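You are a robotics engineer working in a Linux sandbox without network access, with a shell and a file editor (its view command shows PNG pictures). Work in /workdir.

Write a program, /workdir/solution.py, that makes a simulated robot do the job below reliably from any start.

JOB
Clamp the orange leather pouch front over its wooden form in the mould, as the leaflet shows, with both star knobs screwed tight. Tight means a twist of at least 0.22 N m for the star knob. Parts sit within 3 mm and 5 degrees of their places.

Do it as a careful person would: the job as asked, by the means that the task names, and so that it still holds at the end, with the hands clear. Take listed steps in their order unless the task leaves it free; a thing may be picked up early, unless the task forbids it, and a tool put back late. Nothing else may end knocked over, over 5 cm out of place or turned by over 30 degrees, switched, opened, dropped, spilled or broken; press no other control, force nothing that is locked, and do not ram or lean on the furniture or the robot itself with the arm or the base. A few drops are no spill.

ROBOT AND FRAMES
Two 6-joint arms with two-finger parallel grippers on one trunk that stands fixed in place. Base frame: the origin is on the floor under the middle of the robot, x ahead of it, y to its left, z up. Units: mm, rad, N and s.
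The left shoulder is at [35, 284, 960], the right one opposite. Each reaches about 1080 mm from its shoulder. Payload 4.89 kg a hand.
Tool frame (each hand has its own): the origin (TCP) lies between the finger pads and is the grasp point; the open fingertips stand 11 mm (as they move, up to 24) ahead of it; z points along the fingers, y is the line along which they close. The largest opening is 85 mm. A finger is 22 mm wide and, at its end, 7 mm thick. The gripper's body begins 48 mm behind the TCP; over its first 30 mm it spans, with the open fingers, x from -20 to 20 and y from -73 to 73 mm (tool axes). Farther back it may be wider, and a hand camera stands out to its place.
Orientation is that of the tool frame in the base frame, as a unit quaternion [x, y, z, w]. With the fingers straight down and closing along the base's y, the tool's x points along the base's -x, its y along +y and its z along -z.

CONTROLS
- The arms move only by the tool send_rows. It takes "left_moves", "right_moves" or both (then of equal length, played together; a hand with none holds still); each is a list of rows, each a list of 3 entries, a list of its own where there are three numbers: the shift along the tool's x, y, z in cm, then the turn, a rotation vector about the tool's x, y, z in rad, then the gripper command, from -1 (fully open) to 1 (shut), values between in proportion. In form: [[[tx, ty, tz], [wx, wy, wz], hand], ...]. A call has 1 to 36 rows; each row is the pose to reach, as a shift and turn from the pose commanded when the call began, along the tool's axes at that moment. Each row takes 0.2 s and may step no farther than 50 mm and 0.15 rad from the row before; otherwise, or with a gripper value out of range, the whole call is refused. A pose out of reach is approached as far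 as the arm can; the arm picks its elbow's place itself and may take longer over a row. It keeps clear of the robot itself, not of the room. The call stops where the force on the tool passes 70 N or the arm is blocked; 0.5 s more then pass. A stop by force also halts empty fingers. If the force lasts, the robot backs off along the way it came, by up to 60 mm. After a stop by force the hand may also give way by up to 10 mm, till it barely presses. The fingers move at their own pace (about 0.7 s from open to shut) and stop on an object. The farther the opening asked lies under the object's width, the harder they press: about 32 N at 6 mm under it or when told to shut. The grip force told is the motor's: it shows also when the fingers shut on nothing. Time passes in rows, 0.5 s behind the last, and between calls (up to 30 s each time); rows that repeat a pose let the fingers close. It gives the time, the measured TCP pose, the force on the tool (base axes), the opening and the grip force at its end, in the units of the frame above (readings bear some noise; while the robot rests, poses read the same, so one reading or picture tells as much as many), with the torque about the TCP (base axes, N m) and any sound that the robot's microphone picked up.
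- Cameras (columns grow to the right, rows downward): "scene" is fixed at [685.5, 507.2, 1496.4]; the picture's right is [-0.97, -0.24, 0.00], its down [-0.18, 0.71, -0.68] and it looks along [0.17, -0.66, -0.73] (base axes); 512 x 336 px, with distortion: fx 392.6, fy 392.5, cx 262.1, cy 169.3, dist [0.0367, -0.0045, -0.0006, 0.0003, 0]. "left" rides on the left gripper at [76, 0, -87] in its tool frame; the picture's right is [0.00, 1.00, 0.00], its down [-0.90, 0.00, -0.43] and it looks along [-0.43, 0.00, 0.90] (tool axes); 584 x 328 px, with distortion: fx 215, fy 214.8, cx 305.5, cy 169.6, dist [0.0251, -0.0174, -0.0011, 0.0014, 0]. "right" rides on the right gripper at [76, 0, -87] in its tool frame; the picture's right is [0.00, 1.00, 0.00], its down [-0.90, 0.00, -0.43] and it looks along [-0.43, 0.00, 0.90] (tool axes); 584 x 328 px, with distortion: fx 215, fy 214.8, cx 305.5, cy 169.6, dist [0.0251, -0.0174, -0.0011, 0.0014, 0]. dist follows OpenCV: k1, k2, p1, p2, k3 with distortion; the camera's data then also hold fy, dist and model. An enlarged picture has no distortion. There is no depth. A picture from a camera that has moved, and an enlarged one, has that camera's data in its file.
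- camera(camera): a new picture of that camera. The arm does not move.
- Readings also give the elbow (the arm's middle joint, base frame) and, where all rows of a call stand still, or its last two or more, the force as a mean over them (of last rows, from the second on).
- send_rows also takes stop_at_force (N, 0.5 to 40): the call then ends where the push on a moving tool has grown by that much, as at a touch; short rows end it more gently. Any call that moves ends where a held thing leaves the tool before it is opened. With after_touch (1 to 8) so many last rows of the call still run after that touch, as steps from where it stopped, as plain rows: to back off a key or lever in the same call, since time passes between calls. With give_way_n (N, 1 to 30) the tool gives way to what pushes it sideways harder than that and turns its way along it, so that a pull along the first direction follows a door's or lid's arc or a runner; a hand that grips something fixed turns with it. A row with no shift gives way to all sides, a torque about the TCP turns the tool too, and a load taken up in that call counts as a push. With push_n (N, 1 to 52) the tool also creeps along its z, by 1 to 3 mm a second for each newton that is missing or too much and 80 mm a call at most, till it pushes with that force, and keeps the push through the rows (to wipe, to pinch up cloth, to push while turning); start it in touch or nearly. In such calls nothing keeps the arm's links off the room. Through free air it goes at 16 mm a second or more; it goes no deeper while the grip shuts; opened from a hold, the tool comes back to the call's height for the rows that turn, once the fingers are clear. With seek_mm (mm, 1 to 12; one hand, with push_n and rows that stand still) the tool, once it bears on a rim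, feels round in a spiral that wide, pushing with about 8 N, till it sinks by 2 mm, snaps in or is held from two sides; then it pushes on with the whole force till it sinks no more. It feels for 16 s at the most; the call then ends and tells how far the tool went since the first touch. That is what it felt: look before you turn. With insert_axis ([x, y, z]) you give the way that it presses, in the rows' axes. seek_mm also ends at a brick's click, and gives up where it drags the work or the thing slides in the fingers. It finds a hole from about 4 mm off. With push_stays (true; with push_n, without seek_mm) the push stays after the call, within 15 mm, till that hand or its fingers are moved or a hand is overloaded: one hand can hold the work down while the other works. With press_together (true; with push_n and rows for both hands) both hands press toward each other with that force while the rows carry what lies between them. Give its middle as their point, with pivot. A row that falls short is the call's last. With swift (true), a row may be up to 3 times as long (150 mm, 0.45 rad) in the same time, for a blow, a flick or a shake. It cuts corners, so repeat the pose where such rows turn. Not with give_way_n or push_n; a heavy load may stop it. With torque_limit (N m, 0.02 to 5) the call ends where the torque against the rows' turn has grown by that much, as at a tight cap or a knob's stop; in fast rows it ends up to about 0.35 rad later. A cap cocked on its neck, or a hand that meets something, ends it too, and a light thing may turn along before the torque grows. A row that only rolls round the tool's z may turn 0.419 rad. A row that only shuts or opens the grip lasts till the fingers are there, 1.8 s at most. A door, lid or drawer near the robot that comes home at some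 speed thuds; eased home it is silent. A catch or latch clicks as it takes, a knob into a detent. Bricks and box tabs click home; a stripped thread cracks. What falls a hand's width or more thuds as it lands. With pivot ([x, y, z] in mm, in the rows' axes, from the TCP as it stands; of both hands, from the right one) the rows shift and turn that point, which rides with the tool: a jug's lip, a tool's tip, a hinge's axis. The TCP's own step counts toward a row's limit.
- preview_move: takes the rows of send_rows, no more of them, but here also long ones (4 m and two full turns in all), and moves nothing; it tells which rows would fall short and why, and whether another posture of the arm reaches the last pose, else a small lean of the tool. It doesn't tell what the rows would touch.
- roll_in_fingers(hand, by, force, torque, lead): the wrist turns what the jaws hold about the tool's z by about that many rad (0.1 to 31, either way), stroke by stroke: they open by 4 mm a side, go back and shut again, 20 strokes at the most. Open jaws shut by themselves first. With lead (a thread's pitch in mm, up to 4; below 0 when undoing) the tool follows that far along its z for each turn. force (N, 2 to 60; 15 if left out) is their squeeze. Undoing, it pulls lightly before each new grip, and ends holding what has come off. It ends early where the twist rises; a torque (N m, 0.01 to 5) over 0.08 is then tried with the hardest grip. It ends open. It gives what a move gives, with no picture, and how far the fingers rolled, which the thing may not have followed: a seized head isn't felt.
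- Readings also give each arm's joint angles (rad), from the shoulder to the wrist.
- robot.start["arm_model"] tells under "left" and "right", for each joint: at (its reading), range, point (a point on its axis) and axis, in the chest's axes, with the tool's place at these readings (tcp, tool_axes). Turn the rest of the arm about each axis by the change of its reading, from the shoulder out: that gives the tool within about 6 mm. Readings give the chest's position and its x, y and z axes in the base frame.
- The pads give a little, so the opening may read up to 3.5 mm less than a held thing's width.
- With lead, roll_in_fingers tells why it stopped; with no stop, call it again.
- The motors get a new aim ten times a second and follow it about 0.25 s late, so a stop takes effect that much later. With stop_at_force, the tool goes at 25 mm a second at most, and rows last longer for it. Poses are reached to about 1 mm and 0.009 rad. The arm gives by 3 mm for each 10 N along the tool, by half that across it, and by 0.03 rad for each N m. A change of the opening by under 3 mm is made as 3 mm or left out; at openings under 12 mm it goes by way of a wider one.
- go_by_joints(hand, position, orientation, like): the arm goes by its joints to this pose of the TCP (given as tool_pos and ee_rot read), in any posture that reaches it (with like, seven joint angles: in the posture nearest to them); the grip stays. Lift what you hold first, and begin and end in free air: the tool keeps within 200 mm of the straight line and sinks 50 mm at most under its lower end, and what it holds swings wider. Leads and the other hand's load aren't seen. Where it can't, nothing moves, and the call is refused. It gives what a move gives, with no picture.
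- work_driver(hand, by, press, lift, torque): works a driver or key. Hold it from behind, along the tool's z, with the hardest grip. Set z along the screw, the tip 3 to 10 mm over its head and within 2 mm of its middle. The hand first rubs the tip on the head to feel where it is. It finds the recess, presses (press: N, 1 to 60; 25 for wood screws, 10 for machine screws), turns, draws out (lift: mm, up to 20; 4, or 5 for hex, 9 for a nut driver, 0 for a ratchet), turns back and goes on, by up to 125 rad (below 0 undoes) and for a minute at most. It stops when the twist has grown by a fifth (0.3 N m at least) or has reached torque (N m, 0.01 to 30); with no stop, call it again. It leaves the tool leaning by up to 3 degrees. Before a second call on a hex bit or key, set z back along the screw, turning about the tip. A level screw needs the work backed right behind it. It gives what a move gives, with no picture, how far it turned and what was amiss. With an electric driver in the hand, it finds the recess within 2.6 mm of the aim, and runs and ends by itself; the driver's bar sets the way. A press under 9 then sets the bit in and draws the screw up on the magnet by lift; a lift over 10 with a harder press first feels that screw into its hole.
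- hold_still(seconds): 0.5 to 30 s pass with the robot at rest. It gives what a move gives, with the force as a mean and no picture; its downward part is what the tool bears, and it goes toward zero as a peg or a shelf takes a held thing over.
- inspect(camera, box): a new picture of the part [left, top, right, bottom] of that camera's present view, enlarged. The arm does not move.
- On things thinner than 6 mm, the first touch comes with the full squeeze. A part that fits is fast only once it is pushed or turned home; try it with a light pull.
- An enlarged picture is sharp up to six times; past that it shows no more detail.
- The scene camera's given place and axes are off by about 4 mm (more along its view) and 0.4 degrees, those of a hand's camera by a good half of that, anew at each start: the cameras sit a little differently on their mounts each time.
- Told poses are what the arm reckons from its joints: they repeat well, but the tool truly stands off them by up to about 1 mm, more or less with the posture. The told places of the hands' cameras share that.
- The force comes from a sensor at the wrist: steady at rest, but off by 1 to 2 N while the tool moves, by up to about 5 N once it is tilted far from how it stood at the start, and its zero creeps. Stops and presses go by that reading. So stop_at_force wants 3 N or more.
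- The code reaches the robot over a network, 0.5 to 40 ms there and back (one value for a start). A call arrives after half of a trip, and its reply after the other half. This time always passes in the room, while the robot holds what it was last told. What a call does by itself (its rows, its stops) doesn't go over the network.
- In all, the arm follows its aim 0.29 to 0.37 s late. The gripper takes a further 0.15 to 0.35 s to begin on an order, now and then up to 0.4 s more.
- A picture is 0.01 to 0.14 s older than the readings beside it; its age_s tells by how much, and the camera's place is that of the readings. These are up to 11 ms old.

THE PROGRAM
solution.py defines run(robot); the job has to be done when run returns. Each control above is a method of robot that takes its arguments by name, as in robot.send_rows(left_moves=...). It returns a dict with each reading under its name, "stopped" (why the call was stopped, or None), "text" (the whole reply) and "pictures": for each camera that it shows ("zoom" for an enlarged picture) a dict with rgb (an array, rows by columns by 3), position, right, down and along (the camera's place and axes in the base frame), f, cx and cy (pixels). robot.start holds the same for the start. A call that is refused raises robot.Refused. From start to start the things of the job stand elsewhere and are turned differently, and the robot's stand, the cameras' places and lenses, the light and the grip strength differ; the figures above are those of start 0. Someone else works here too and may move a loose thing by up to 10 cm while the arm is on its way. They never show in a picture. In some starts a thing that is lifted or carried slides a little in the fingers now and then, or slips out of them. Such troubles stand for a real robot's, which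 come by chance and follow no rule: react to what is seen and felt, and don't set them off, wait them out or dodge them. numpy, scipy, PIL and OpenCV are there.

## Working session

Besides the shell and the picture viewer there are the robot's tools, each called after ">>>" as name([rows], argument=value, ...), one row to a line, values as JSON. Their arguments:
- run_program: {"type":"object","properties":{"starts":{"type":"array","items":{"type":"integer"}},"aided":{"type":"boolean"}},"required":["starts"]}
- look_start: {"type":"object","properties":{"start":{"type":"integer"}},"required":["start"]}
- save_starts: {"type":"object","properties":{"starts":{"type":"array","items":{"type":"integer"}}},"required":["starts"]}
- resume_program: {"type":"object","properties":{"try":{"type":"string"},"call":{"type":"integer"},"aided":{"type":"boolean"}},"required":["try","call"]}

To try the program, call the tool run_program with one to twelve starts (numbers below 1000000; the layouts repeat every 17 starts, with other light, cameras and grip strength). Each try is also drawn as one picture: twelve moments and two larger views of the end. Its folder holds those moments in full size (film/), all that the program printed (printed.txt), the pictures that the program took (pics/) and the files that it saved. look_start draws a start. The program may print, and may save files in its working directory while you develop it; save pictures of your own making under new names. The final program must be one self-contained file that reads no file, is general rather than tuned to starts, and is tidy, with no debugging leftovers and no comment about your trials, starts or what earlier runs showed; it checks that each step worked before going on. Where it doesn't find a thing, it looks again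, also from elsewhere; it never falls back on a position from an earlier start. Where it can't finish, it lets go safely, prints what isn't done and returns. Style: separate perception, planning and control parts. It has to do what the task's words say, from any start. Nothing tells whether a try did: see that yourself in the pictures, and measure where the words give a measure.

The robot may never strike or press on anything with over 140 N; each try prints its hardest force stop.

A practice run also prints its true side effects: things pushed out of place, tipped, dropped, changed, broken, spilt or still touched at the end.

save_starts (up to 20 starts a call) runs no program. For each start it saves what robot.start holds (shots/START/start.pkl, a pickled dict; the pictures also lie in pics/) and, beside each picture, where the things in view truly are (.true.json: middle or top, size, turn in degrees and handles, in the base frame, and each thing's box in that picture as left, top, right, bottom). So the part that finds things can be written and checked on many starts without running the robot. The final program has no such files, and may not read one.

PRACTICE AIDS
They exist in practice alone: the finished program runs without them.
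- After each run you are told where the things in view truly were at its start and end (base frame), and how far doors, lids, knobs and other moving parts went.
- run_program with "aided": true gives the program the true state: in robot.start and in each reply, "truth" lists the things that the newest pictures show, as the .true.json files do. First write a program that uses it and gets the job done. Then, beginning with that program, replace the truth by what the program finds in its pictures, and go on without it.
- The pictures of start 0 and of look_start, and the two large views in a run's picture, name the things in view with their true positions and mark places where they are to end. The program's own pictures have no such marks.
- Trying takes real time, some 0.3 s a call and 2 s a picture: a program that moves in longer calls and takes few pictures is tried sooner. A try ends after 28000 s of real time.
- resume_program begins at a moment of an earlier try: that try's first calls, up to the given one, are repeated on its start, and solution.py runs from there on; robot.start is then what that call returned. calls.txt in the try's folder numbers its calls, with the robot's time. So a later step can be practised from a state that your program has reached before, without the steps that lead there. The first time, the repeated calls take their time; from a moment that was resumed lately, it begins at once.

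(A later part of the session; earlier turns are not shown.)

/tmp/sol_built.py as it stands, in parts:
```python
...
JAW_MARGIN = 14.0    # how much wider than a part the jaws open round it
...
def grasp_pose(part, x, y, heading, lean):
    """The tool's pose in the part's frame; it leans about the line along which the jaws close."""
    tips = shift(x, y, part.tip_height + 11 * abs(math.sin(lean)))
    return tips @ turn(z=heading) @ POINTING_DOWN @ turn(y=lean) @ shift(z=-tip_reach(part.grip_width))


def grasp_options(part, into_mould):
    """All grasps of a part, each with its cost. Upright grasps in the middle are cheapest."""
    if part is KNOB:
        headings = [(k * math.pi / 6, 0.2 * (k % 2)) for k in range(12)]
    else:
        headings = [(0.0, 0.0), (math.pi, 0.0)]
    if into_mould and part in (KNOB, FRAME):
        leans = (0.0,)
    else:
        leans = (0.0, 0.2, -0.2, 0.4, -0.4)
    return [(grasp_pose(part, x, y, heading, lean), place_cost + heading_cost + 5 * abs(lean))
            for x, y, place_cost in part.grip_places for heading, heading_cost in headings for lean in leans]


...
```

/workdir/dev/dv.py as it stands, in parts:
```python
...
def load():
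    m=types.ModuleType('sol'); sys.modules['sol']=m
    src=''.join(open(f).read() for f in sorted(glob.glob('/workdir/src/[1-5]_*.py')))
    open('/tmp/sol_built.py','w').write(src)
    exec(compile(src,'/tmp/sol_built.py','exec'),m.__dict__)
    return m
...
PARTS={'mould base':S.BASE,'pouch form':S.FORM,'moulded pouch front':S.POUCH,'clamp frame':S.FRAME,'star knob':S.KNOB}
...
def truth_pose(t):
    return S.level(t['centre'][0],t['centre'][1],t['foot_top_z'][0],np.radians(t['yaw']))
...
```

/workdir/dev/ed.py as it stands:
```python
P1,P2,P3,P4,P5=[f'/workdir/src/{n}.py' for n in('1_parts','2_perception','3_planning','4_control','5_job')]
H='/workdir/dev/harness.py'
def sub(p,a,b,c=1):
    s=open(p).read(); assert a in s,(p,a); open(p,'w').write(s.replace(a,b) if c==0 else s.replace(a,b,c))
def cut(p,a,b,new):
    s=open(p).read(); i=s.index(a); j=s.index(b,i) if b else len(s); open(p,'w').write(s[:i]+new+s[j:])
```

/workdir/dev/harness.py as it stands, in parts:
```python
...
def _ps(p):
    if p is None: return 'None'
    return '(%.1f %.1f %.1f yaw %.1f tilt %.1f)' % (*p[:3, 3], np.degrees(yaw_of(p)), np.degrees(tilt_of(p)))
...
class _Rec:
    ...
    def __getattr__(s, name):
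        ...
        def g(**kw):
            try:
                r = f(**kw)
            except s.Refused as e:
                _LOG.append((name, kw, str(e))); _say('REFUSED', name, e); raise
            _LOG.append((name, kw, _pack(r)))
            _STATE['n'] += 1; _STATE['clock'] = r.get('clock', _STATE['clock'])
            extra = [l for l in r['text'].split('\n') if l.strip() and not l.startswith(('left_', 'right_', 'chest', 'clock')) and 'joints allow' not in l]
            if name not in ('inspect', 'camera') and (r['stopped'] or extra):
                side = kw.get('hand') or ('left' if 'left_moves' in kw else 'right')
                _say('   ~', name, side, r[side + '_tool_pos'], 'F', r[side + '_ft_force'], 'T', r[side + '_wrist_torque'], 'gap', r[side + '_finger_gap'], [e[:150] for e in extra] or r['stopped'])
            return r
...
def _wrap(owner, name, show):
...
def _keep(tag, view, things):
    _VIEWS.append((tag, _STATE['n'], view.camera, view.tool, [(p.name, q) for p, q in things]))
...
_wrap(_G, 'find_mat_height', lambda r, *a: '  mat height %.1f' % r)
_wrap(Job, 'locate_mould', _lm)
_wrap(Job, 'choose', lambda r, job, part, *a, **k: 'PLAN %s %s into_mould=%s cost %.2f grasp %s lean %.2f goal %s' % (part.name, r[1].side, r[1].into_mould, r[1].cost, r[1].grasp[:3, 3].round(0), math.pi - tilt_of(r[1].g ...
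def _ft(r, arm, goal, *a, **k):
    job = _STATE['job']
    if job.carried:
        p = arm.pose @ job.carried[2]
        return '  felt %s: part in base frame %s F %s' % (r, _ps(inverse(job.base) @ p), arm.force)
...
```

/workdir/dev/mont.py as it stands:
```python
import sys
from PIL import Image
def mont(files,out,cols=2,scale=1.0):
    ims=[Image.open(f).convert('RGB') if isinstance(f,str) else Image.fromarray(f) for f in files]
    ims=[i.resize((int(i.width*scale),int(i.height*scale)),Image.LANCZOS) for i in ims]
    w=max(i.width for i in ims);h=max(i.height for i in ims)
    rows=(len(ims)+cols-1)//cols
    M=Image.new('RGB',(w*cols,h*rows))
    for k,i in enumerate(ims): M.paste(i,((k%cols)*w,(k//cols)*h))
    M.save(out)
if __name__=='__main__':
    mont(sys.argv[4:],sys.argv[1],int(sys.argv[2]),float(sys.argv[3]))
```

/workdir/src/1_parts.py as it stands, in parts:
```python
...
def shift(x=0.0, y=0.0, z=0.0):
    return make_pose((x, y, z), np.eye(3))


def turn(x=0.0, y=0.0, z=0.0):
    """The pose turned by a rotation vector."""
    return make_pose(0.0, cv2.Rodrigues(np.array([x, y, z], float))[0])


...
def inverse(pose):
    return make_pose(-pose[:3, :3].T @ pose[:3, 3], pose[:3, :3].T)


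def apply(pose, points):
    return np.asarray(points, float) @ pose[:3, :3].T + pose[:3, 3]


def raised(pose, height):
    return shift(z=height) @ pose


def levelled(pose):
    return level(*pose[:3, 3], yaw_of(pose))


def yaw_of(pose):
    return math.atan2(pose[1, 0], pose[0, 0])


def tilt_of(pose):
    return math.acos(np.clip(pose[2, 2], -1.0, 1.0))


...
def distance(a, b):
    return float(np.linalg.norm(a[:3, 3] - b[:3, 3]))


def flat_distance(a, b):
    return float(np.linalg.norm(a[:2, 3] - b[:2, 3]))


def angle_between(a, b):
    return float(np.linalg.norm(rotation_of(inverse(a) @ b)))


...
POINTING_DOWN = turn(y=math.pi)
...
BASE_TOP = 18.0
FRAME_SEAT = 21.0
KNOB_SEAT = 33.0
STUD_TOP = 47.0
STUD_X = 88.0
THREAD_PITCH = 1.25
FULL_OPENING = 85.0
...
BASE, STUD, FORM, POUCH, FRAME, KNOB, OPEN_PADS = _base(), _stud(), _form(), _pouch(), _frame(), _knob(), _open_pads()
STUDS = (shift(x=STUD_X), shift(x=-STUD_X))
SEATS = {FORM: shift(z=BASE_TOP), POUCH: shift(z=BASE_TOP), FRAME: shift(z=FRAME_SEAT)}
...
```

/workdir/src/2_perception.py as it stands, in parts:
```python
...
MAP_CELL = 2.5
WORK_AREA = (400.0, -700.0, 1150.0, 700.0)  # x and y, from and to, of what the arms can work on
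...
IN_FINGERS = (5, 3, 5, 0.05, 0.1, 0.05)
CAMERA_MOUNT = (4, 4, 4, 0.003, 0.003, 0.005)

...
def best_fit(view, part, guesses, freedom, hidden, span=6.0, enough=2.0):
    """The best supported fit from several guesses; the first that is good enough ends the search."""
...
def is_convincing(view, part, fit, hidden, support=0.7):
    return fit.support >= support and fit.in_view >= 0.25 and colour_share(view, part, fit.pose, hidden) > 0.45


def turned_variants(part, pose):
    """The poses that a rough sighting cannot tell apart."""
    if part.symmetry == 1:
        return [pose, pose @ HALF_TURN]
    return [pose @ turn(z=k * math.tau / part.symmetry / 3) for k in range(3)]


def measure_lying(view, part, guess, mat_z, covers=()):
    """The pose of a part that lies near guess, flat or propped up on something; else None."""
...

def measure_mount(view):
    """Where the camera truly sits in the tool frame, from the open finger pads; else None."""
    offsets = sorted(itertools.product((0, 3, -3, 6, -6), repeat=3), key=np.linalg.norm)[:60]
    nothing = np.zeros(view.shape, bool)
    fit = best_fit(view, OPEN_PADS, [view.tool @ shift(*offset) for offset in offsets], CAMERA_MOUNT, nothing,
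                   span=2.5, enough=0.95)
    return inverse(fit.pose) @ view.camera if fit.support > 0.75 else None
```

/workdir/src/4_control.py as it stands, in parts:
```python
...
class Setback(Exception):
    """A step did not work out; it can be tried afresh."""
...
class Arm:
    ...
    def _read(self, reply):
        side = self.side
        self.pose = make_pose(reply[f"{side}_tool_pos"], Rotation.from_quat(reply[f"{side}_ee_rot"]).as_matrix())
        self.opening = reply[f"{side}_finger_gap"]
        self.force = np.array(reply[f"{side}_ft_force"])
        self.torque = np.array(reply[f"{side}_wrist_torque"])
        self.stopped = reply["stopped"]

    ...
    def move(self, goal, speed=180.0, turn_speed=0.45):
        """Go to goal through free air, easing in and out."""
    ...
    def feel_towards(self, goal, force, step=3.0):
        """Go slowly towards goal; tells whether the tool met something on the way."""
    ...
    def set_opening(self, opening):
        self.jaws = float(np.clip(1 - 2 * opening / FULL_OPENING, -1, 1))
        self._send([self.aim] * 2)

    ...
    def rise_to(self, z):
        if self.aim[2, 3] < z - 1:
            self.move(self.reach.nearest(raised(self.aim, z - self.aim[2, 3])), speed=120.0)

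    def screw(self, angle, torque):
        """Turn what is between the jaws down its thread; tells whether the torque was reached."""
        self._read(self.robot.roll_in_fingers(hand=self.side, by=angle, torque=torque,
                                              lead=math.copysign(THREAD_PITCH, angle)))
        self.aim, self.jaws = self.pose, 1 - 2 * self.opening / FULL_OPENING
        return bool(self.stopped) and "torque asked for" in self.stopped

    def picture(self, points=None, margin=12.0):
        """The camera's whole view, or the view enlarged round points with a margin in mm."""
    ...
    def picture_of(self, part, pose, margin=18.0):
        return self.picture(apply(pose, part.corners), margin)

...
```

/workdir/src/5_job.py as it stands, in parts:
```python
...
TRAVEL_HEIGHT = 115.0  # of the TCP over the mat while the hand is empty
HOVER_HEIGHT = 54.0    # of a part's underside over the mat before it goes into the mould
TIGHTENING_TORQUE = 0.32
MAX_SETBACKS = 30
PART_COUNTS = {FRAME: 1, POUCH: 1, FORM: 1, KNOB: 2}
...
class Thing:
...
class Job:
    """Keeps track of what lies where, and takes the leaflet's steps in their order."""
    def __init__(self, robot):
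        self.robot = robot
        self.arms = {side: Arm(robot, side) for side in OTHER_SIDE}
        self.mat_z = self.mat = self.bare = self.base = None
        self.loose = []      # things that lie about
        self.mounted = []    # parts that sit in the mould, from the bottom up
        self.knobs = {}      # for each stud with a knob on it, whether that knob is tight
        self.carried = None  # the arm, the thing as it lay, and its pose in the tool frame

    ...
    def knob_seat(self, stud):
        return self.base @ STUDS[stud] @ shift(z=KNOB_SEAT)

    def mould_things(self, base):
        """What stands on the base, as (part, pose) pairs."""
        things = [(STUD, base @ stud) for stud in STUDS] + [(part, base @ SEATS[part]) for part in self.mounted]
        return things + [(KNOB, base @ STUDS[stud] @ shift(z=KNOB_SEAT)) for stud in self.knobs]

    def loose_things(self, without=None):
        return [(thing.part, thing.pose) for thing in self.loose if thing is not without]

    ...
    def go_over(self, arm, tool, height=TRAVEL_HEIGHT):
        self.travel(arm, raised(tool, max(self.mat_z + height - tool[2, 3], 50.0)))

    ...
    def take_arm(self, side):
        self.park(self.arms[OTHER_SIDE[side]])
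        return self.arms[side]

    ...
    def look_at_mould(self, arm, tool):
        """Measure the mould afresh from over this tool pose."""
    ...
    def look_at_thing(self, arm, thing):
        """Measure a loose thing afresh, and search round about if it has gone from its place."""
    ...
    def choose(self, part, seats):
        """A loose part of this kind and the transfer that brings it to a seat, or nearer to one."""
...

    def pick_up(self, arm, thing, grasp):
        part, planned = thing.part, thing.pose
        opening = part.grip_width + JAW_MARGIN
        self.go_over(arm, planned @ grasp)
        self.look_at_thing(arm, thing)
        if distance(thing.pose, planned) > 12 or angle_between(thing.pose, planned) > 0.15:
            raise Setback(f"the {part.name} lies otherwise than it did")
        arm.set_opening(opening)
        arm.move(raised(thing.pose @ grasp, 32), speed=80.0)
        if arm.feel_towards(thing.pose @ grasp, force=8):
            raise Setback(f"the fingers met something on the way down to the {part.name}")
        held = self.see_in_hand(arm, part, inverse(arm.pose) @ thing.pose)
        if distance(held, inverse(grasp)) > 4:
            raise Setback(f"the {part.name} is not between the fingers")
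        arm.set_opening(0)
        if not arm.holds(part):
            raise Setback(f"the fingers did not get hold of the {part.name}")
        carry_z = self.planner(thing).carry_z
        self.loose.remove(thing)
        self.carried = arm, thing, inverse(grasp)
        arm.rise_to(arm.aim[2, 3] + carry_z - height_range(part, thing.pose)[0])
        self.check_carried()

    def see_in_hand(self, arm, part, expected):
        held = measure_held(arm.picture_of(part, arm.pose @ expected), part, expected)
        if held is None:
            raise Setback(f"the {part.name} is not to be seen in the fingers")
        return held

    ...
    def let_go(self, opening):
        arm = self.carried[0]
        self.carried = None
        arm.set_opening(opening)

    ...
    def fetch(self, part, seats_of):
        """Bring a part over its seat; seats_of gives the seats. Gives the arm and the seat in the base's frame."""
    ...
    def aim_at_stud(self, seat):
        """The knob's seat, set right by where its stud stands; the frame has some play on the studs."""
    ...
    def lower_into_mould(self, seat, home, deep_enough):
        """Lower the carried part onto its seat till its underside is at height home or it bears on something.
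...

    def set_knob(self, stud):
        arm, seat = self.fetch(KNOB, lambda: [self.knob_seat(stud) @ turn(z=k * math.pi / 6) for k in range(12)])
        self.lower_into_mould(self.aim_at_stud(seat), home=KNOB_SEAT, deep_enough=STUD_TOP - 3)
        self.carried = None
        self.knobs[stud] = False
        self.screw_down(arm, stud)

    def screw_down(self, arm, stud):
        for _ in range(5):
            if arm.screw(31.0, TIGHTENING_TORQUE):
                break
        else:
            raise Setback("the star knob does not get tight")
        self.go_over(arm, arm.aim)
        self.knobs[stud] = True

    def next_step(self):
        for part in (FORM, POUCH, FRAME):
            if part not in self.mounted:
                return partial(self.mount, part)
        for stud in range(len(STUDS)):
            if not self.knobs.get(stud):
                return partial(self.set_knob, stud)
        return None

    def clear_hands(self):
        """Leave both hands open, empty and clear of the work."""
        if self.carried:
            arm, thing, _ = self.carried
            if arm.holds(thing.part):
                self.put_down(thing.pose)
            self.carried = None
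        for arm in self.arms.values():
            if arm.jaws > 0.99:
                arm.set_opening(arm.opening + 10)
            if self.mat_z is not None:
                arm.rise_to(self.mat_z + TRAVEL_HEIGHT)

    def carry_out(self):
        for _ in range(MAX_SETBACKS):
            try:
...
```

```bash
cd /workdir/dev; python3 - <<'E'
from ed import *
sub(P1,"FRAME_SEAT = 21.0\nKNOB_SEAT = 33.0","FRAME_SEAT = 21.0\nKNOB_SEAT = 32.0")
sub(P5,"TIGHTENING_TORQUE = 0.32\n","SNUG_HEIGHT = 34.0     # of a knob's underside over the mat, just short of pressing on the frame\nTIGHTENING_TORQUE = 0.4\n")
sub(P5,'''        self.knobs = {}      # for each stud with a knob on it, whether that knob is tight
''','''        self.knobs = {}      # for each stud with a knob on it: the hand that works it, and its pose on the base
        # One knob tightened alone would rock the frame up at its other end: (stud, whether to tighten).
        self.screwing = [(0, False), (1, True), (0, True), (1, True)]
''')
sub(P5,'''        return things + [(KNOB, base @ STUDS[stud] @ shift(z=KNOB_SEAT)) for stud in self.knobs]''','''        return things + [(KNOB, base @ pose) for _, pose in self.knobs.values()]''')
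cut(P5,"    def pick_up(self","        arm.set_opening(0)",'''    def reach_round(self, arm, part, pose, grasp):
        """Bring the open fingers down round a part that has just been measured."""
        arm.set_opening(part.grip_width + JAW_MARGIN)
        arm.move(raised(pose @ grasp, 32), speed=80.0)
        if arm.feel_towards(pose @ grasp, force=8):
            raise Setback(f"the fingers met something on the way down to the {part.name}")

    def pick_up(self, arm, thing, grasp):
        part, planned = thing.part, thing.pose
        self.go_over(arm, planned @ grasp)
        self.look_at_thing(arm, thing)
        if distance(thing.pose, planned) > 12 or angle_between(thing.pose, planned) > 0.15:
            raise Setback(f"the {part.name} lies otherwise than it did")
        self.reach_round(arm, part, thing.pose, grasp)
        if distance(self.see_in_hand(arm, part, inverse(arm.pose) @ thing.pose), inverse(grasp)) > 4:
            raise Setback(f"the {part.name} is not between the fingers")
''')
cut(P5,"    def set_knob(self","    def clear_hands",'''    def set_knob(self, stud):
        arm, seat = self.fetch(KNOB, lambda: [self.knob_seat(stud) @ turn(z=k * math.pi / 6) for k in range(12)])
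        held = self.lower_into_mould(self.aim_at_stud(seat), home=KNOB_SEAT, deep_enough=STUD_TOP - 3)
        self.knobs[stud] = arm, levelled(inverse(self.base) @ arm.pose @ held)
        self.let_go(KNOB.grip_width + JAW_MARGIN)

    def go_to_knob(self, stud):
        arm, on_base = self.knobs[stud]
        grasp = knob_grasp(self.base @ on_base, arm.aim)
        if distance(arm.aim, self.base @ on_base @ grasp) > 20:
            self.take_arm(arm.side)
            self.look_at_mould(arm, self.base @ on_base @ grasp)
            guess = self.base @ on_base
            pose = measure_lying(arm.picture_of(KNOB, guess), KNOB, guess, self.mat_z)
            if pose is None or flat_distance(pose, guess) > 5:
                del self.knobs[stud]
                raise Setback("the star knob has come off its stud")
            self.knobs[stud] = arm, levelled(inverse(self.base) @ pose)
            self.reach_round(arm, KNOB, pose, knob_grasp(pose, arm.aim))
        return arm

    def centre_on_knob(self, arm, stud):
        """Bring the open hand in line with the knob between its fingers; gives the knob's height."""
        expected = inverse(arm.pose) @ self.base @ self.knobs[stud][1]
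        held = measure_turned_knob(arm.picture_of(KNOB, arm.pose @ expected), expected)
        if held is None:
            arm.rise_to(self.mat_z + TRAVEL_HEIGHT)
            raise Setback("the star knob is not to be seen in the fingers")
        pose = arm.pose @ held @ shift(z=KNOB_HEAD)
        pose = levelled(pose) @ shift(z=-KNOB_HEAD)
        self.knobs[stud] = arm, inverse(self.base) @ pose
        goal = pose @ knob_grasp(pose, arm.aim)
        if flat_distance(arm.pose, goal) > 0.9 or distance(arm.pose, goal) > 2 or angle_between(arm.pose, goal) > 0.025:
            arm.move(goal, speed=60.0)
        return pose[2, 3] - self.mat_z

    def screw_knob(self):
        """Run the next knob down its stud till it is snug, or screw it tight."""
        stud, tighten = self.screwing[0]
        arm, tight = self.go_to_knob(stud), False
        for _ in range(7):
            height = self.centre_on_knob(arm, stud)
            if height < SNUG_HEIGHT + 1 and (tight or not tighten):
                self.screwing.pop(0)
                return
            if tight:
                arm.screw(-math.tau, TIGHTENING_TORQUE)
                raise Setback("the star knob jams before it is down")
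            tight = arm.screw(31.0 if tighten else min((height - SNUG_HEIGHT) / THREAD_PITCH * math.tau, 31.0),
                              TIGHTENING_TORQUE)
        raise Setback("the star knob does not go down its stud")

    def next_step(self):
        for part in (FORM, POUCH, FRAME):
            if part not in self.mounted:
                return partial(self.mount, part)
        if not self.screwing:
            return None
        stud = self.screwing[0][0]
        return self.screw_knob if stud in self.knobs else partial(self.set_knob, stud)

''')
sub(P1,"STUD_TOP = 47.0","KNOB_HEAD = 20.0\nSTUD_TOP = 47.0")
sub(P3,'''def grasp_options(''','''def knob_grasp(pose, tool):
    """The upright grasp of a knob at pose for which the tool keeps its heading."""
    return grasp_pose(KNOB, 0, 0, yaw_of(tool @ inverse(POINTING_DOWN)) - yaw_of(pose), 0.0)


def grasp_options(''')
sub(P2,'''def measure_mount(''','''def measure_turned_knob(view, expected):
    """The pose in the tool frame of a knob between the fingers that has been turned on its stud; else None."""
    guesses = [view.tool @ pose @ shift(z=-sunk) for sunk in (1.5, 5) for pose in turned_variants(KNOB, expected)]
    fit = best_fit(view, KNOB, guesses, ON_STUD, view.gripper, span=4, enough=0.97)
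    return inverse(view.tool) @ fit.pose if is_convincing(view, KNOB, fit, view.gripper, 0.6) else None


def measure_mount(''')
sub(P2,"CAMERA_MOUNT =","ON_STUD = (3, 3, 5, 0.005, 0.005, 0.3)\nCAMERA_MOUNT =")
sub(P4,'''        self.aim, self.jaws = self.pose, 1 - 2 * self.opening / FULL_OPENING
''','''        self.aim, self.jaws = self.pose, 1 - 2 * self.opening / FULL_OPENING
        if self.opening < KNOB.grip_width + 8:
            self.set_opening(KNOB.grip_width + JAW_MARGIN)
''')
sub(P4,'''        self._read(self.robot.roll_in_fingers(hand=self.side, by=angle, torque=torque,
                                              lead=math.copysign(THREAD_PITCH, angle)))
''','''        self._read(self.robot.roll_in_fingers(hand=self.side, by=angle, torque=torque,
                                              lead=math.copysign(THREAD_PITCH, angle)))
        tight = "torque asked for" in (self.stopped or "")
''')
sub(P4,'''        return bool(self.stopped) and "torque asked for" in self.stopped
''','''        return tight
''')
sub(H,"_wrap(Job, 'locate_mould', _lm)\n","""_wrap(Job, 'locate_mould', _lm)
def _mk(r, view, expected):
    _keep('knob', view, [(KNOB, view.tool @ expected), (KNOB, None if r is None else view.tool @ r)])
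    return '  knob %s in tool %s' % (_ps(None if r is None else view.tool @ r), None if r is None else r[:3, 3].round(1))
_wrap(_G, 'measure_turned_knob', _mk)
""")
sub(H,"[e[:150] for e in extra] or r['stopped'])","[e.replace('the force on the tool changed by as much as was asked', 'TOUCH').split('; the commanded')[0][:110] for e in extra] or r['stopped'])")
E
cat > t4.py <<'E'
from dv import *
import math
def scene(n):
    s=pickle.load(open(f'/workdir/shots/{n}/start.pkl','rb'))
    class R: start=s
    job=Job(R); T={}
    for f in glob.glob(f'/workdir/shots/{n}/pics/*.true.json'):
        for t in json.load(open(f))['things']: T[(t['name'],tuple(t['centre']))]=t
    job.mat_z=752.
    bare=np.zeros((560,300),np.uint8)
    for t in T.values():
        if t['name']=='mould base': job.base=truth_pose(t)
        elif t['name'] in PARTS: job.loose.append(Thing(PARTS[t['name']],truth_pose(t)))
        elif 'board' in t['name']:
            c=apply(truth_pose(t),[[a*t['size'][0]/2,b*t['size'][1]/2,0] for a,b in((1,1),(1,-1),(-1,-1),(-1,1))])[:,:2]
            cv2.fillConvexPoly(bare,((c-WORK_AREA[:2])/MAP_CELL).round().astype(np.int32),1)
    for part,pose in job.loose_things()+[(BASE,job.base)] if job.base is not None else []:
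        cv2.fillConvexPoly(bare,cv2.convexHull(((apply(pose,part.corners)[:,:2]-WORK_AREA[:2])/MAP_CELL).round().astype(np.int32)),0)
    job.bare=bare>0
    return job
if __name__=='__main__':
  for n in range(17):
    job=scene(n); out=[]
    if job.base is None or len(job.loose)<5: print(n,'incomplete',len(job.loose),job.bare.sum()); 
    if job.base is None: continue
    t0=time.time()
    for part,stud in((FORM,0),(POUCH,0),(FRAME,0),(KNOB,0),(KNOB,1)):
        if not any(t.part is part for t in job.loose): continue
        for it in range(3):
            seats=[job.base@SEATS[part]] if part is not KNOB else [job.knob_seat(stud)@turn(z=k*math.pi/6) for k in range(12)]
            try: thing,tr=job.choose(part,seats)
            except GiveUp as e: out.append(str(e)); break
            out.append('%s:%s%s c%.1f l%.1f'%(part.name[-5:],tr.side[0],'' if tr.into_mould else '>RELAY%s'%tr.goal[:2,3].round(),tr.cost,math.pi-tilt_of(tr.grasp)))
            if tr.into_mould:
                job.loose.remove(thing)
                if part is KNOB: job.knobs[stud]=(None,inverse(job.base)@tr.goal)
                else: job.mounted.append(part)
                break
            thing.pose=tr.goal
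    print(n,job.base[:2,3],int(job.bare.sum()),' | '.join(out),'%.1fs'%(time.time()-t0))
E
python3 t4.py
```

```text
0 [838. -60.] 0 form:l c1.0 l0.0 | front:l c1.0 l0.0 | frame:r c0.2 l0.0 |  knob:r c0.2 l0.0 |  knob:r c0.0 l0.0 0.2s
1 [ 828. -192.] 26993 form:r c0.2 l0.0 | front:r c0.2 l0.0 | frame:r c0.2 l0.0 |  knob:r c0.1 l0.0 |  knob:r c0.1 l0.0 0.2s
2 [ 766. -134.] 0 form:r c0.1 l0.0 | front:l c0.1 l0.0 | frame:r c0.3 l0.0 |  knob:r c0.0 l0.0 |  knob:r c0.1 l0.0 0.2s
3 [762. -39.] 26910 form:l c0.5 l0.0 | front:l c0.5 l0.0 | frame:r c0.4 l0.0 |  knob:r c0.1 l0.0 |  knob:r c0.1 l0.0 0.2s
4 [670. -24.] 27063 form:r c0.8 l0.0 | front:l c0.6 l0.0 | frame:r c0.8 l0.0 |  knob:r c0.1 l0.0 |  knob:r c0.1 l0.0 0.2s
5 [768.   4.] 27162 form:l c0.5 l0.0 | front:l c0.4 l0.0 | frame:r c0.6 l0.0 |  knob:r c0.1 l0.0 |  knob:r c0.1 l0.0 0.1s
6 [625.  -6.] 26921 form:l c0.8 l0.0 | front:l c0.8 l0.0 | frame:r c0.8 l0.0 |  knob:r c0.1 l0.0 |  knob:r c0.0 l0.0 0.2s
7 [ 859. -158.] 0 form:r c0.2 l0.0 | the pouch front is out of reach | frame:r c0.2 l0.0 |  knob:r c0.0 l0.0 |  knob:r c0.1 l0.0 0.2s
8 [744. -57.] 0 form:l c0.2 l0.0 | front:l c0.8 l0.0 | frame:r c0.8 l0.0 |  knob:r c0.0 l0.0 |  knob:r c0.0 l0.0 0.2s
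9 [ 744. -130.] 26867 form:r c0.1 l0.0 | front:r c0.1 l0.0 | frame:r c0.3 l0.0 |  knob:r c0.0 l0.0 |  knob:r c0.0 l0.0 0.3s
10 [641. -74.] 26897 form:l c0.3 l0.0 | front:l c0.3 l0.0 | frame:r c0.1 l0.0 |  knob:r c0.1 l0.0 |  knob:r c0.0 l0.0 0.3s
11 [782. -73.] 26933 form:l c0.4 l0.0 | front:l c0.4 l0.0 | frame:r c0.3 l0.0 |  knob:r c0.1 l0.0 |  knob:r c0.1 l0.0 0.2s
12 [839.  54.] 27199 form:l c0.8 l0.0 | front:l c0.9 l0.0 | frame:l c0.8 l0.0 |  knob:r>RELAY[640.   0.] c0.4 l0.0 |  knob:l c0.1 l0.0 |  knob:r c0.1 l0.0 6.4s
13 [767. -47.] 0 form:l c0.8 l0.0 | front:l c0.8 l0.0 | frame:r c0.8 l0.0 |  knob:r c0.0 l0.0 |  knob:r c0.1 l0.0 0.2s
14 [ 777. -117.] 27022 form:r c0.2 l0.0 | front:r c0.8 l0.0 | frame:r c0.4 l0.0 |  knob:r c0.0 l0.0 |  knob:r c0.0 l0.0 0.3s
15 [720. -57.] 26936 form:r c0.7 l0.0 | front:l c0.8 l0.0 | frame:r c0.5 l0.0 |  knob:r c0.1 l0.0 |  knob:r c0.1 l0.0 0.2s
16 [ 721. -174.] 27160 form:r c0.8 l0.0 | front:l c0.6 l0.0 | frame:r c0.4 l0.0 |  knob:r c0.1 l0.0 |  knob:r c0.1 l0.0 0.2s
```

```bash
cd /workdir && ls && wc -l src/* && cat build.sh && cat dev/harness.py && cat src/1_parts.py
```

```text
__pycache__
build.sh
dev
pics
runs
shots
solution.py
src
start0
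  340 src/1_parts.py
  317 src/2_perception.py
  182 src/3_planning.py
  128 src/4_control.py
  430 src/5_job.py
 1397 total
#!/bin/bash
# usage: build.sh            -> final program
#        build.sh dev [x.py] -> with the development harness (and an optional experiment)
cd /workdir
cat src/[1-5]_*.py > solution.py
if [ "$1" = dev ]; then cat dev/harness.py $2 >> solution.py; fi
python3 -m py_compile solution.py && echo built $(wc -l < solution.py) lines


# ------------------------------ development harness (not part of the final program) ------------------------------
import pickle as _pk, time as _tm, traceback as _tb
_LOG = []
_STATE = {'clock': 0.0, 'n': 0}
def _ps(p):
    if p is None: return 'None'
    return '(%.1f %.1f %.1f yaw %.1f tilt %.1f)' % (*p[:3, 3], np.degrees(yaw_of(p)), np.degrees(tilt_of(p)))
def _say(*a):
    print('[%3d %6.1f]' % (_STATE['n'], _STATE['clock']), *a)
def _pack(r):
    r = dict(r)
    if r.get('pictures'):
        r['pictures'] = {k: dict(v, rgb=cv2.imencode('.png', np.ascontiguousarray(v['rgb']))[1]) for k, v in r['pictures'].items()}
    return r
class _Rec:
    def __init__(s, robot):
        s._r = robot; s.start = robot.start; s.Refused = robot.Refused
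        _LOG.append(('start', {}, _pack(robot.start)))
    def __getattr__(s, name):
        f = getattr(s._r, name)
        def g(**kw):
            try:
                r = f(**kw)
            except s.Refused as e:
                _LOG.append((name, kw, str(e))); _say('REFUSED', name, e); raise
            _LOG.append((name, kw, _pack(r)))
            _STATE['n'] += 1; _STATE['clock'] = r.get('clock', _STATE['clock'])
            extra = [l for l in r['text'].split('\n') if l.strip() and not l.startswith(('left_', 'right_', 'chest', 'clock')) and 'joints allow' not in l]
            if name not in ('inspect', 'camera') and (r['stopped'] or extra):
                side = kw.get('hand') or ('left' if 'left_moves' in kw else 'right')
                _say('   ~', name, side, r[side + '_tool_pos'], 'F', r[side + '_ft_force'], 'T', r[side + '_wrist_torque'], 'gap', r[side + '_finger_gap'], [e.replace('the force on the tool changed by as much as was asked', 'TOUCH').split('; the commanded')[0][:110] for e in extra] or r['stopped'])
            return r
        return g
def _wrap(owner, name, show):
    f = owner[name] if isinstance(owner, dict) else getattr(owner, name)
    def g(*a, **k):
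        r = f(*a, **k)
        t = show(r, *a, **k)
        if t: _say(t)
        return r
    if isinstance(owner, dict): owner[name] = g
    else: setattr(owner, name, g)
_VIEWS = []
def _keep(tag, view, things):
    _VIEWS.append((tag, _STATE['n'], view.camera, view.tool, [(p.name, q) for p, q in things]))
def _ml(r, view, part, guess, *a, **k):
    _keep('lying', view, [(part, guess), (part, r)])
    return '  lying %s guess %s -> %s' % (part.name, _ps(guess), _ps(r))
def _mh(r, view, part, expected, *a, **k):
    _keep('held', view, [(part, view.tool @ expected), (part, None if r is None else view.tool @ r)])
    if r is None: return '  held %s None' % part.name
    d = inverse(expected) @ r
    return '  held %s tool-in-part %s change %s rot %s' % (part.name, inverse(r)[:3, 3].round(1), d[:3, 3].round(1), np.degrees(rotation_of(d)).round(1))
def _lm(r, job, view, guesses, *a, **k):
    _keep('mould', view, [(BASE, guesses[0]), (BASE, job.base if r else None)])
    return '  mould %s %s' % (r, _ps(job.base))
def _ms(r, view, guess, *a, **k):
    _keep('stud', view, [(STUD, guess), (STUD, r)])
    return '  stud %s -> %s' % (_ps(guess), _ps(r))
_G = globals()
_wrap(_G, 'measure_lying', _ml); _wrap(_G, 'measure_held', _mh); _wrap(_G, 'measure_stud', _ms)
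_wrap(_G, 'measure_mount', lambda r, v: '  mount %s' % (None if r is None else r[:3, 3].round(1)))
_wrap(_G, 'find_mat_height', lambda r, *a: '  mat height %.1f' % r)
_wrap(Job, 'locate_mould', _lm)
def _mk(r, view, expected):
    _keep('knob', view, [(KNOB, view.tool @ expected), (KNOB, None if r is None else view.tool @ r)])
    return '  knob %s in tool %s' % (_ps(None if r is None else view.tool @ r), None if r is None else r[:3, 3].round(1))
_wrap(_G, 'measure_turned_knob', _mk)
_wrap(Job, 'choose', lambda r, job, part, *a, **k: 'PLAN %s %s into_mould=%s cost %.2f grasp %s lean %.2f goal %s' % (part.name, r[1].side, r[1].into_mould, r[1].cost, r[1].grasp[:3, 3].round(0), math.pi - tilt_of(r[1].grasp), _ps(r[1].goal)))
def _ft(r, arm, goal, *a, **k):
    job = _STATE['job']
    if job.carried:
        p = arm.pose @ job.carried[2]
        return '  felt %s: part in base frame %s F %s' % (r, _ps(inverse(job.base) @ p), arm.force)
_wrap(Arm, 'feel_towards', _ft)
_wrap(Arm, 'seek_down', lambda r, arm, *a, **k: _ft('seek', arm, None))
_wrap(Job, '__init__', lambda r, job, *a: _STATE.update(job=job))
MAX_SETBACKS = 6
_run = run
def run(robot):
    t = _tm.process_time()
    try:
        _run(_Rec(robot))
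    except Exception:
        _tb.print_exc(file=__import__('sys').stdout)
    _say('END cpu %.1f' % (_tm.process_time() - t))
    _pk.dump({'log': _LOG, 'views': _VIEWS}, open('rec.pkl', 'wb'))
"""Clamp a moulded leather pouch front over its wooden form, as the leaflet shows.

The form goes onto the two pins of the mould base, the pouch front over the form, the clamp
frame onto the two studs, and a star knob is screwed tight on each stud.

Lengths are in mm and angles in rad; a pose is a 4 x 4 matrix in the robot's base frame.
"""
import itertools
import math
from dataclasses import dataclass, field
from functools import cached_property, partial

import cv2
import numpy as np
from scipy.spatial import ConvexHull
from scipy.spatial.transform import Rotation

# ======================================================================================
# Geometry
# ======================================================================================


def make_pose(position, rotation):
    pose = np.eye(4)
    pose[:3, :3], pose[:3, 3] = rotation, position
    return pose


def shift(x=0.0, y=0.0, z=0.0):
    return make_pose((x, y, z), np.eye(3))


def turn(x=0.0, y=0.0, z=0.0):
    """The pose turned by a rotation vector."""
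    return make_pose(0.0, cv2.Rodrigues(np.array([x, y, z], float))[0])


def level(x, y, z, yaw):
    return shift(x, y, z) @ turn(z=yaw)


def inverse(pose):
    return make_pose(-pose[:3, :3].T @ pose[:3, 3], pose[:3, :3].T)


def apply(pose, points):
    return np.asarray(points, float) @ pose[:3, :3].T + pose[:3, 3]


def raised(pose, height):
    return shift(z=height) @ pose


def levelled(pose):
    return level(*pose[:3, 3], yaw_of(pose))


def yaw_of(pose):
    return math.atan2(pose[1, 0], pose[0, 0])


def tilt_of(pose):
    return math.acos(np.clip(pose[2, 2], -1.0, 1.0))


def rotation_of(pose):
    return Rotation.from_matrix(pose[:3, :3]).as_rotvec()


def distance(a, b):
    return float(np.linalg.norm(a[:3, 3] - b[:3, 3]))


def flat_distance(a, b):
    return float(np.linalg.norm(a[:2, 3] - b[:2, 3]))


def angle_between(a, b):
    return float(np.linalg.norm(rotation_of(inverse(a) @ b)))


def unit(vectors):
    return vectors / (np.linalg.norm(vectors, axis=-1, keepdims=True) + 1e-12)


def wrap(angle):
    return (angle + math.pi) % math.tau - math.pi


HALF_TURN = turn(z=math.pi)
POINTING_DOWN = turn(y=math.pi)

# ======================================================================================
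# Shapes of the parts and of the gripper
#
# A part's own frame lies in the middle of its underside, with x towards its round end.
# ======================================================================================

HIDDEN, OTHER, MAT, METAL, WOOD, LEATHER, DARK = range(7)

BASE_TOP = 18.0
FRAME_SEAT = 21.0
KNOB_SEAT = 32.0
KNOB_HEAD = 20.0
STUD_TOP = 47.0
STUD_X = 88.0
THREAD_PITCH = 1.25
FULL_OPENING = 85.0


def rounded_outline(length, width, back_radius, front_radius, spacing=3.0):
    """Points and outward normals round a rectangle with rounded corners."""
    radii = (front_radius, back_radius, back_radius, front_radius)
    signs = ((1, 1), (-1, 1), (-1, -1), (1, -1))
    centres = [np.multiply(s, (length / 2 - r, width / 2 - r)) for s, r in zip(signs, radii)]
    points, normals = [], []

    def steps(extent):
        count = round(extent / spacing)
        return (np.arange(count) + 0.5) / max(count, 1)

    for k, radius in enumerate(radii):
        for angle in (k + steps(radius * math.pi / 2)) * math.pi / 2:
            normals.append(np.array([math.cos(angle), math.sin(angle)]))
            points.append(centres[k] + radius * normals[-1])
        normal = np.array([math.cos((k + 1) * math.pi / 2), math.sin((k + 1) * math.pi / 2)])
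        first, last = centres[k] + radius * normal, centres[(k + 1) % 4] + radii[(k + 1) % 4] * normal
        for share in steps(np.linalg.norm(last - first)):
            points.append(first + share * (last - first))
            normals.append(normal)
    return np.array(points), np.array(normals)


def circle_outline(x, diameter, count=20):
    angles = np.arange(count) * math.tau / count
    normals = np.c_[np.cos(angles), np.sin(angles)]
    return (x, 0.0) + normals * diameter / 2, normals


def star_outline(radius, depth, lobes=6, count=72):
    angles = np.arange(count) * math.tau / count
    outward, along = np.c_[np.cos(angles), np.sin(angles)], np.c_[-np.sin(angles), np.cos(angles)]
    radii = (radius - depth * np.cos(lobes * angles))[:, None]
    slopes = (depth * lobes * np.sin(lobes * angles))[:, None]
    return radii * outward, unit(radii * outward - slopes * along)


def extruded(outline, profile):
    """Corner points of a solid whose outline is set out by profile: (offset, height) pairs."""
    points, normals = outline
    return np.vstack([np.c_[points + offset * normals, np.full(len(points), z)] for offset, z in profile])


def block(xs, ys, zs):
    return np.array(list(itertools.product(xs, ys, zs)), float)


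class Rim:
    """An edge that a camera sees: the outermost line of a wall that runs round an outline."""

    def __init__(self, outline, profile, printed=False):
        self.points, self.normals = outline
        self.profile = np.array(profile, float)
        self.printed = printed

    def seen_from(self, eye):
        """Points and tangents of the edge for an eye at this place in the part's frame."""
        offsets, heights = self.profile.T
        outward = ((self.points - eye[:2]) * self.normals).sum(1)[:, None] + offsets
        outermost = np.argmax(outward / np.maximum(eye[2] - heights, 1.0), axis=1)
        points = np.c_[self.points + self.normals * offsets[outermost, None], heights[outermost]]
        return points, np.c_[-self.normals[:, 1], self.normals[:, 0], np.zeros(len(points))]


class Ridges:
    """Straight edges, each given by its two ends, that look alike from every place."""

    printed = False

    def __init__(self, segments, spacing=1.5):
        runs = [np.linspace(a, b, max(6, round(math.dist(a, b) / spacing))) for a, b in segments]
        self.points = np.vstack(runs)
        self.tangents = np.vstack([np.tile(unit(run[-1] - run[0]), (len(run), 1)) for run in runs])

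    def seen_from(self, eye):
        return self.points, self.tangents


class Post:
    """The outline of an upright round rod with a chamfered top."""

    printed = False

    def __init__(self, radius, bottom, top):
        self.radius, self.heights = radius, np.linspace(bottom, top - 1, 10)
        self.top = Rim(circle_outline(0, 2 * radius, 40), [(0, top - 1), (-1, top)])

    def seen_from(self, eye):
        towards = unit(eye[:2])
        points, tangents = self.top.seen_from(eye)
        far = self.top.normals @ towards < 0
        sides = [(*(sign * self.radius * towards[::-1] * (1, -1)), z) for sign in (1, -1) for z in self.heights]
        return np.vstack([points[far], sides]), np.vstack([tangents[far], np.tile((0, 0, 1), (len(sides), 1))])


@dataclass(eq=False)
class Part:
    name: str
    colour: int
    rims: list              # the edges that the cameras measure
    solids: list            # corner points of the convex pieces that it is made of
    symmetry: int = 1       # how many times it looks the same in a full turn
    grip_width: float = 0.0
    tip_height: float = 0.0  # of the fingertips over its underside while it is held
    grip_places: list = field(default_factory=list)  # (x, y, cost) of the middle of the fingers

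    @cached_property
    def corners(self):
        points = np.vstack(self.solids)
        return points[ConvexHull(points).vertices]

    @cached_property
    def faces(self):
        return [np.unique(ConvexHull(solid).equations.round(4), axis=0) for solid in self.solids]

    @cached_property
    def size(self):
        return np.ptp(self.corners, axis=0)

    @cached_property
    def middle(self):
        return (self.corners.min(0) + self.corners.max(0)) / 2


def _base():
    return Part("mould base", METAL,
                rims=[Rim(rounded_outline(220, 110.1, 0.1, 0.1, 5), [(0, BASE_TOP - 0.8)]),
                      Rim(rounded_outline(101.6, 47.5, 7.9, 23.75, 2.5), [(0, BASE_TOP)], printed=True)],
                solids=[block((-110, 110), (-55, 55), (0, BASE_TOP))])


def _stud():
    return Part("stud", METAL, rims=[Post(4, STUD_TOP - 9, STUD_TOP)],
                solids=[extruded(circle_outline(0, 8, 8), [(0, BASE_TOP), (0, STUD_TOP)])])


def _form():
    outline, profile = rounded_outline(100, 46, 7.2, 23), [(0, 0), (-1.6, 18.6), (-5.8, 24)]
    return Part("form", WOOD,
                rims=[Rim(outline, profile), Rim(circle_outline(24, 6.6), [(0, 24)]),
                      Rim(circle_outline(-28, 8.6), [(0, 24)])],
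                solids=[extruded(rounded_outline(100, 46, 7.2, 23, 6), profile)],
                grip_width=45, tip_height=5.5, grip_places=[(0, 0, 0), (-15, 0, 0.6), (12, 0, 0.6)])


def _pouch():
    flange, dome = [(0, 0), (0, 2.4)], [(-12.4, 2.4), (-14.2, 19.5), (-16.8, 23.2), (-20.6, 27.8)]
    coarse = rounded_outline(132.2, 78.2, 23.4, 39.1, 7)
    return Part("pouch front", LEATHER,
                rims=[Rim(rounded_outline(132.2, 78.2, 23.4, 39.1), flange[1:] + dome[1:])],
                solids=[extruded(coarse, flange), extruded(coarse, dome)],
                grip_width=53, tip_height=6.5, grip_places=[(0, 0, 0), (-18, 0, 0.6), (14, 0, 0.6)])


def _frame():
    top, thick = [(0, 12)], (0, 12)
    fillets = [np.array([(x, side * y, z) for x, y in ((55, 28), (39, 28), (55, 12)) for z in thick], float)
               for side in (1, -1)]
    return Part("clamp frame", WOOD,
                rims=[Rim(rounded_outline(210, 100, 6.3, 6.3, 4), top),
                      Rim(rounded_outline(110.1, 56.2, 12.3, 28.1), top),
                      Rim(circle_outline(STUD_X, 9.4), top), Rim(circle_outline(-STUD_X, 9.4), top)],
                solids=[block((-105, 105), (28, 50), thick), block((-105, 105), (-50, -28), thick),
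                        block((55, 105), (-50, 50), thick), block((-105, -55), (-50, 50), thick), *fillets],
                grip_width=22, tip_height=1.5, grip_places=[(0, 39, 0), (0, -39, 0)])


def _knob():
    return Part("star knob", DARK,
                rims=[Rim(star_outline(17.9, 1.5), [(0, 14), (0, 22), (-0.9, 24.1), (-3.1, 25)]),
                      Rim(circle_outline(0, 8.6), [(0, 25)])],
                solids=[extruded(circle_outline(0, 37.6, 18), [(0, 14), (0, 23), (-2, 25)]),
                        extruded(circle_outline(0, 19, 12), [(0, 0), (0, 14)])],
                symmetry=6, grip_width=37, tip_height=13, grip_places=[(0, 0, 0)])


def _open_pads():
    """Edges of the two finger pads, fully open, in the tool frame."""
    edges = [((11, 49.3, -22), (11, 49.3, 2)), ((11, 44.15, -22), (11, 44.15, 2)),
             ((-11, 42.7, -18), (-11, 42.7, 2)), ((10.5, 44.8, 8), (10.5, 48.3, 8)),
             ((11, 45, -26.95), (11, 48.5, -26.95)), ((-4, 42.6, 10.4), (4, 42.6, 10.4))]
    both = [np.multiply(edge, (1, side, 1)) for edge in edges for side in (1, -1)]
    return Part("finger pads", DARK, rims=[Ridges(both)], solids=[block((-11, 11), (-50, 50), (-27, 11))])


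BASE, STUD, FORM, POUCH, FRAME, KNOB, OPEN_PADS = _base(), _stud(), _form(), _pouch(), _frame(), _knob(), _open_pads()
STUDS = (shift(x=STUD_X), shift(x=-STUD_X))
SEATS = {FORM: shift(z=BASE_TOP), POUCH: shift(z=BASE_TOP), FRAME: shift(z=FRAME_SEAT)}


def tip_reach(opening):
    """How far the fingertips stand ahead of the TCP: they swing on links 56.8 mm long."""
    return math.sqrt(56.8 ** 2 - (opening / 2 - 5.44) ** 2) - 32.03


def finger_solids(opening):
    """Convex pieces of both fingers and the palm in the tool frame, from the tips back."""
    y, z = opening / 2, tip_reach(opening)
    sections = [(11, [(y, z), (y + 7.5, z), (y, z - 39), (y + 7.5, z - 39)]),
                (8, [(y + 5, z - 11), (y + 12, z - 13), (y + 15, z - 40), (y + 5, z - 40)]),
                (14, [(y + 3, z - 38), (y + 17, z - 37), (y + 28, z - 49), (y + 28, z - 58), (y, z - 58)]),
                (20, [(y + 1, z - 50), (y + 14, z - 50), (6, -85), (20, -85)]),
                (10, [(y + 20, z - 46), (y + 31, z - 47), (y + 37, z - 57), (45, -90), (20, -90)]),
                (30, [(0, -56), (34, -56), (0, -80), (34, -80)])]
    return [np.array([(x, side * y, z) for y, z in section for x in (half, -half)], float)
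            for half, section in sections for side in (1, -1)]


def placed(part, pose):
    """The part's convex pieces at this pose."""
    return [apply(pose, solid) for solid in part.solids]


def height_range(part, pose):
    heights = apply(pose, part.corners)[:, 2]
    return heights.min(), heights.max()



def upper_solids(things, pose, part):
    """The pieces of things, (part, pose) pairs, as far as they stand above the top of the part at pose."""
    top = height_range(part, pose)[1]
    solids = [solid for other, there in things if other is not part for solid in placed(other, there)]
    return [np.c_[solid[:, :2], np.maximum(solid[:, 2], top)] for solid in solids if solid[:, 2].max() > top + 1]


def nearest_alike(part, pose, reference):
    """Of the poses in which the part looks as it does at pose, the one nearest to the reference."""
    alike = [pose @ turn(z=k * math.tau / part.symmetry) for k in range(part.symmetry)]
    return min(alike, key=lambda other: angle_between(other, reference))
```

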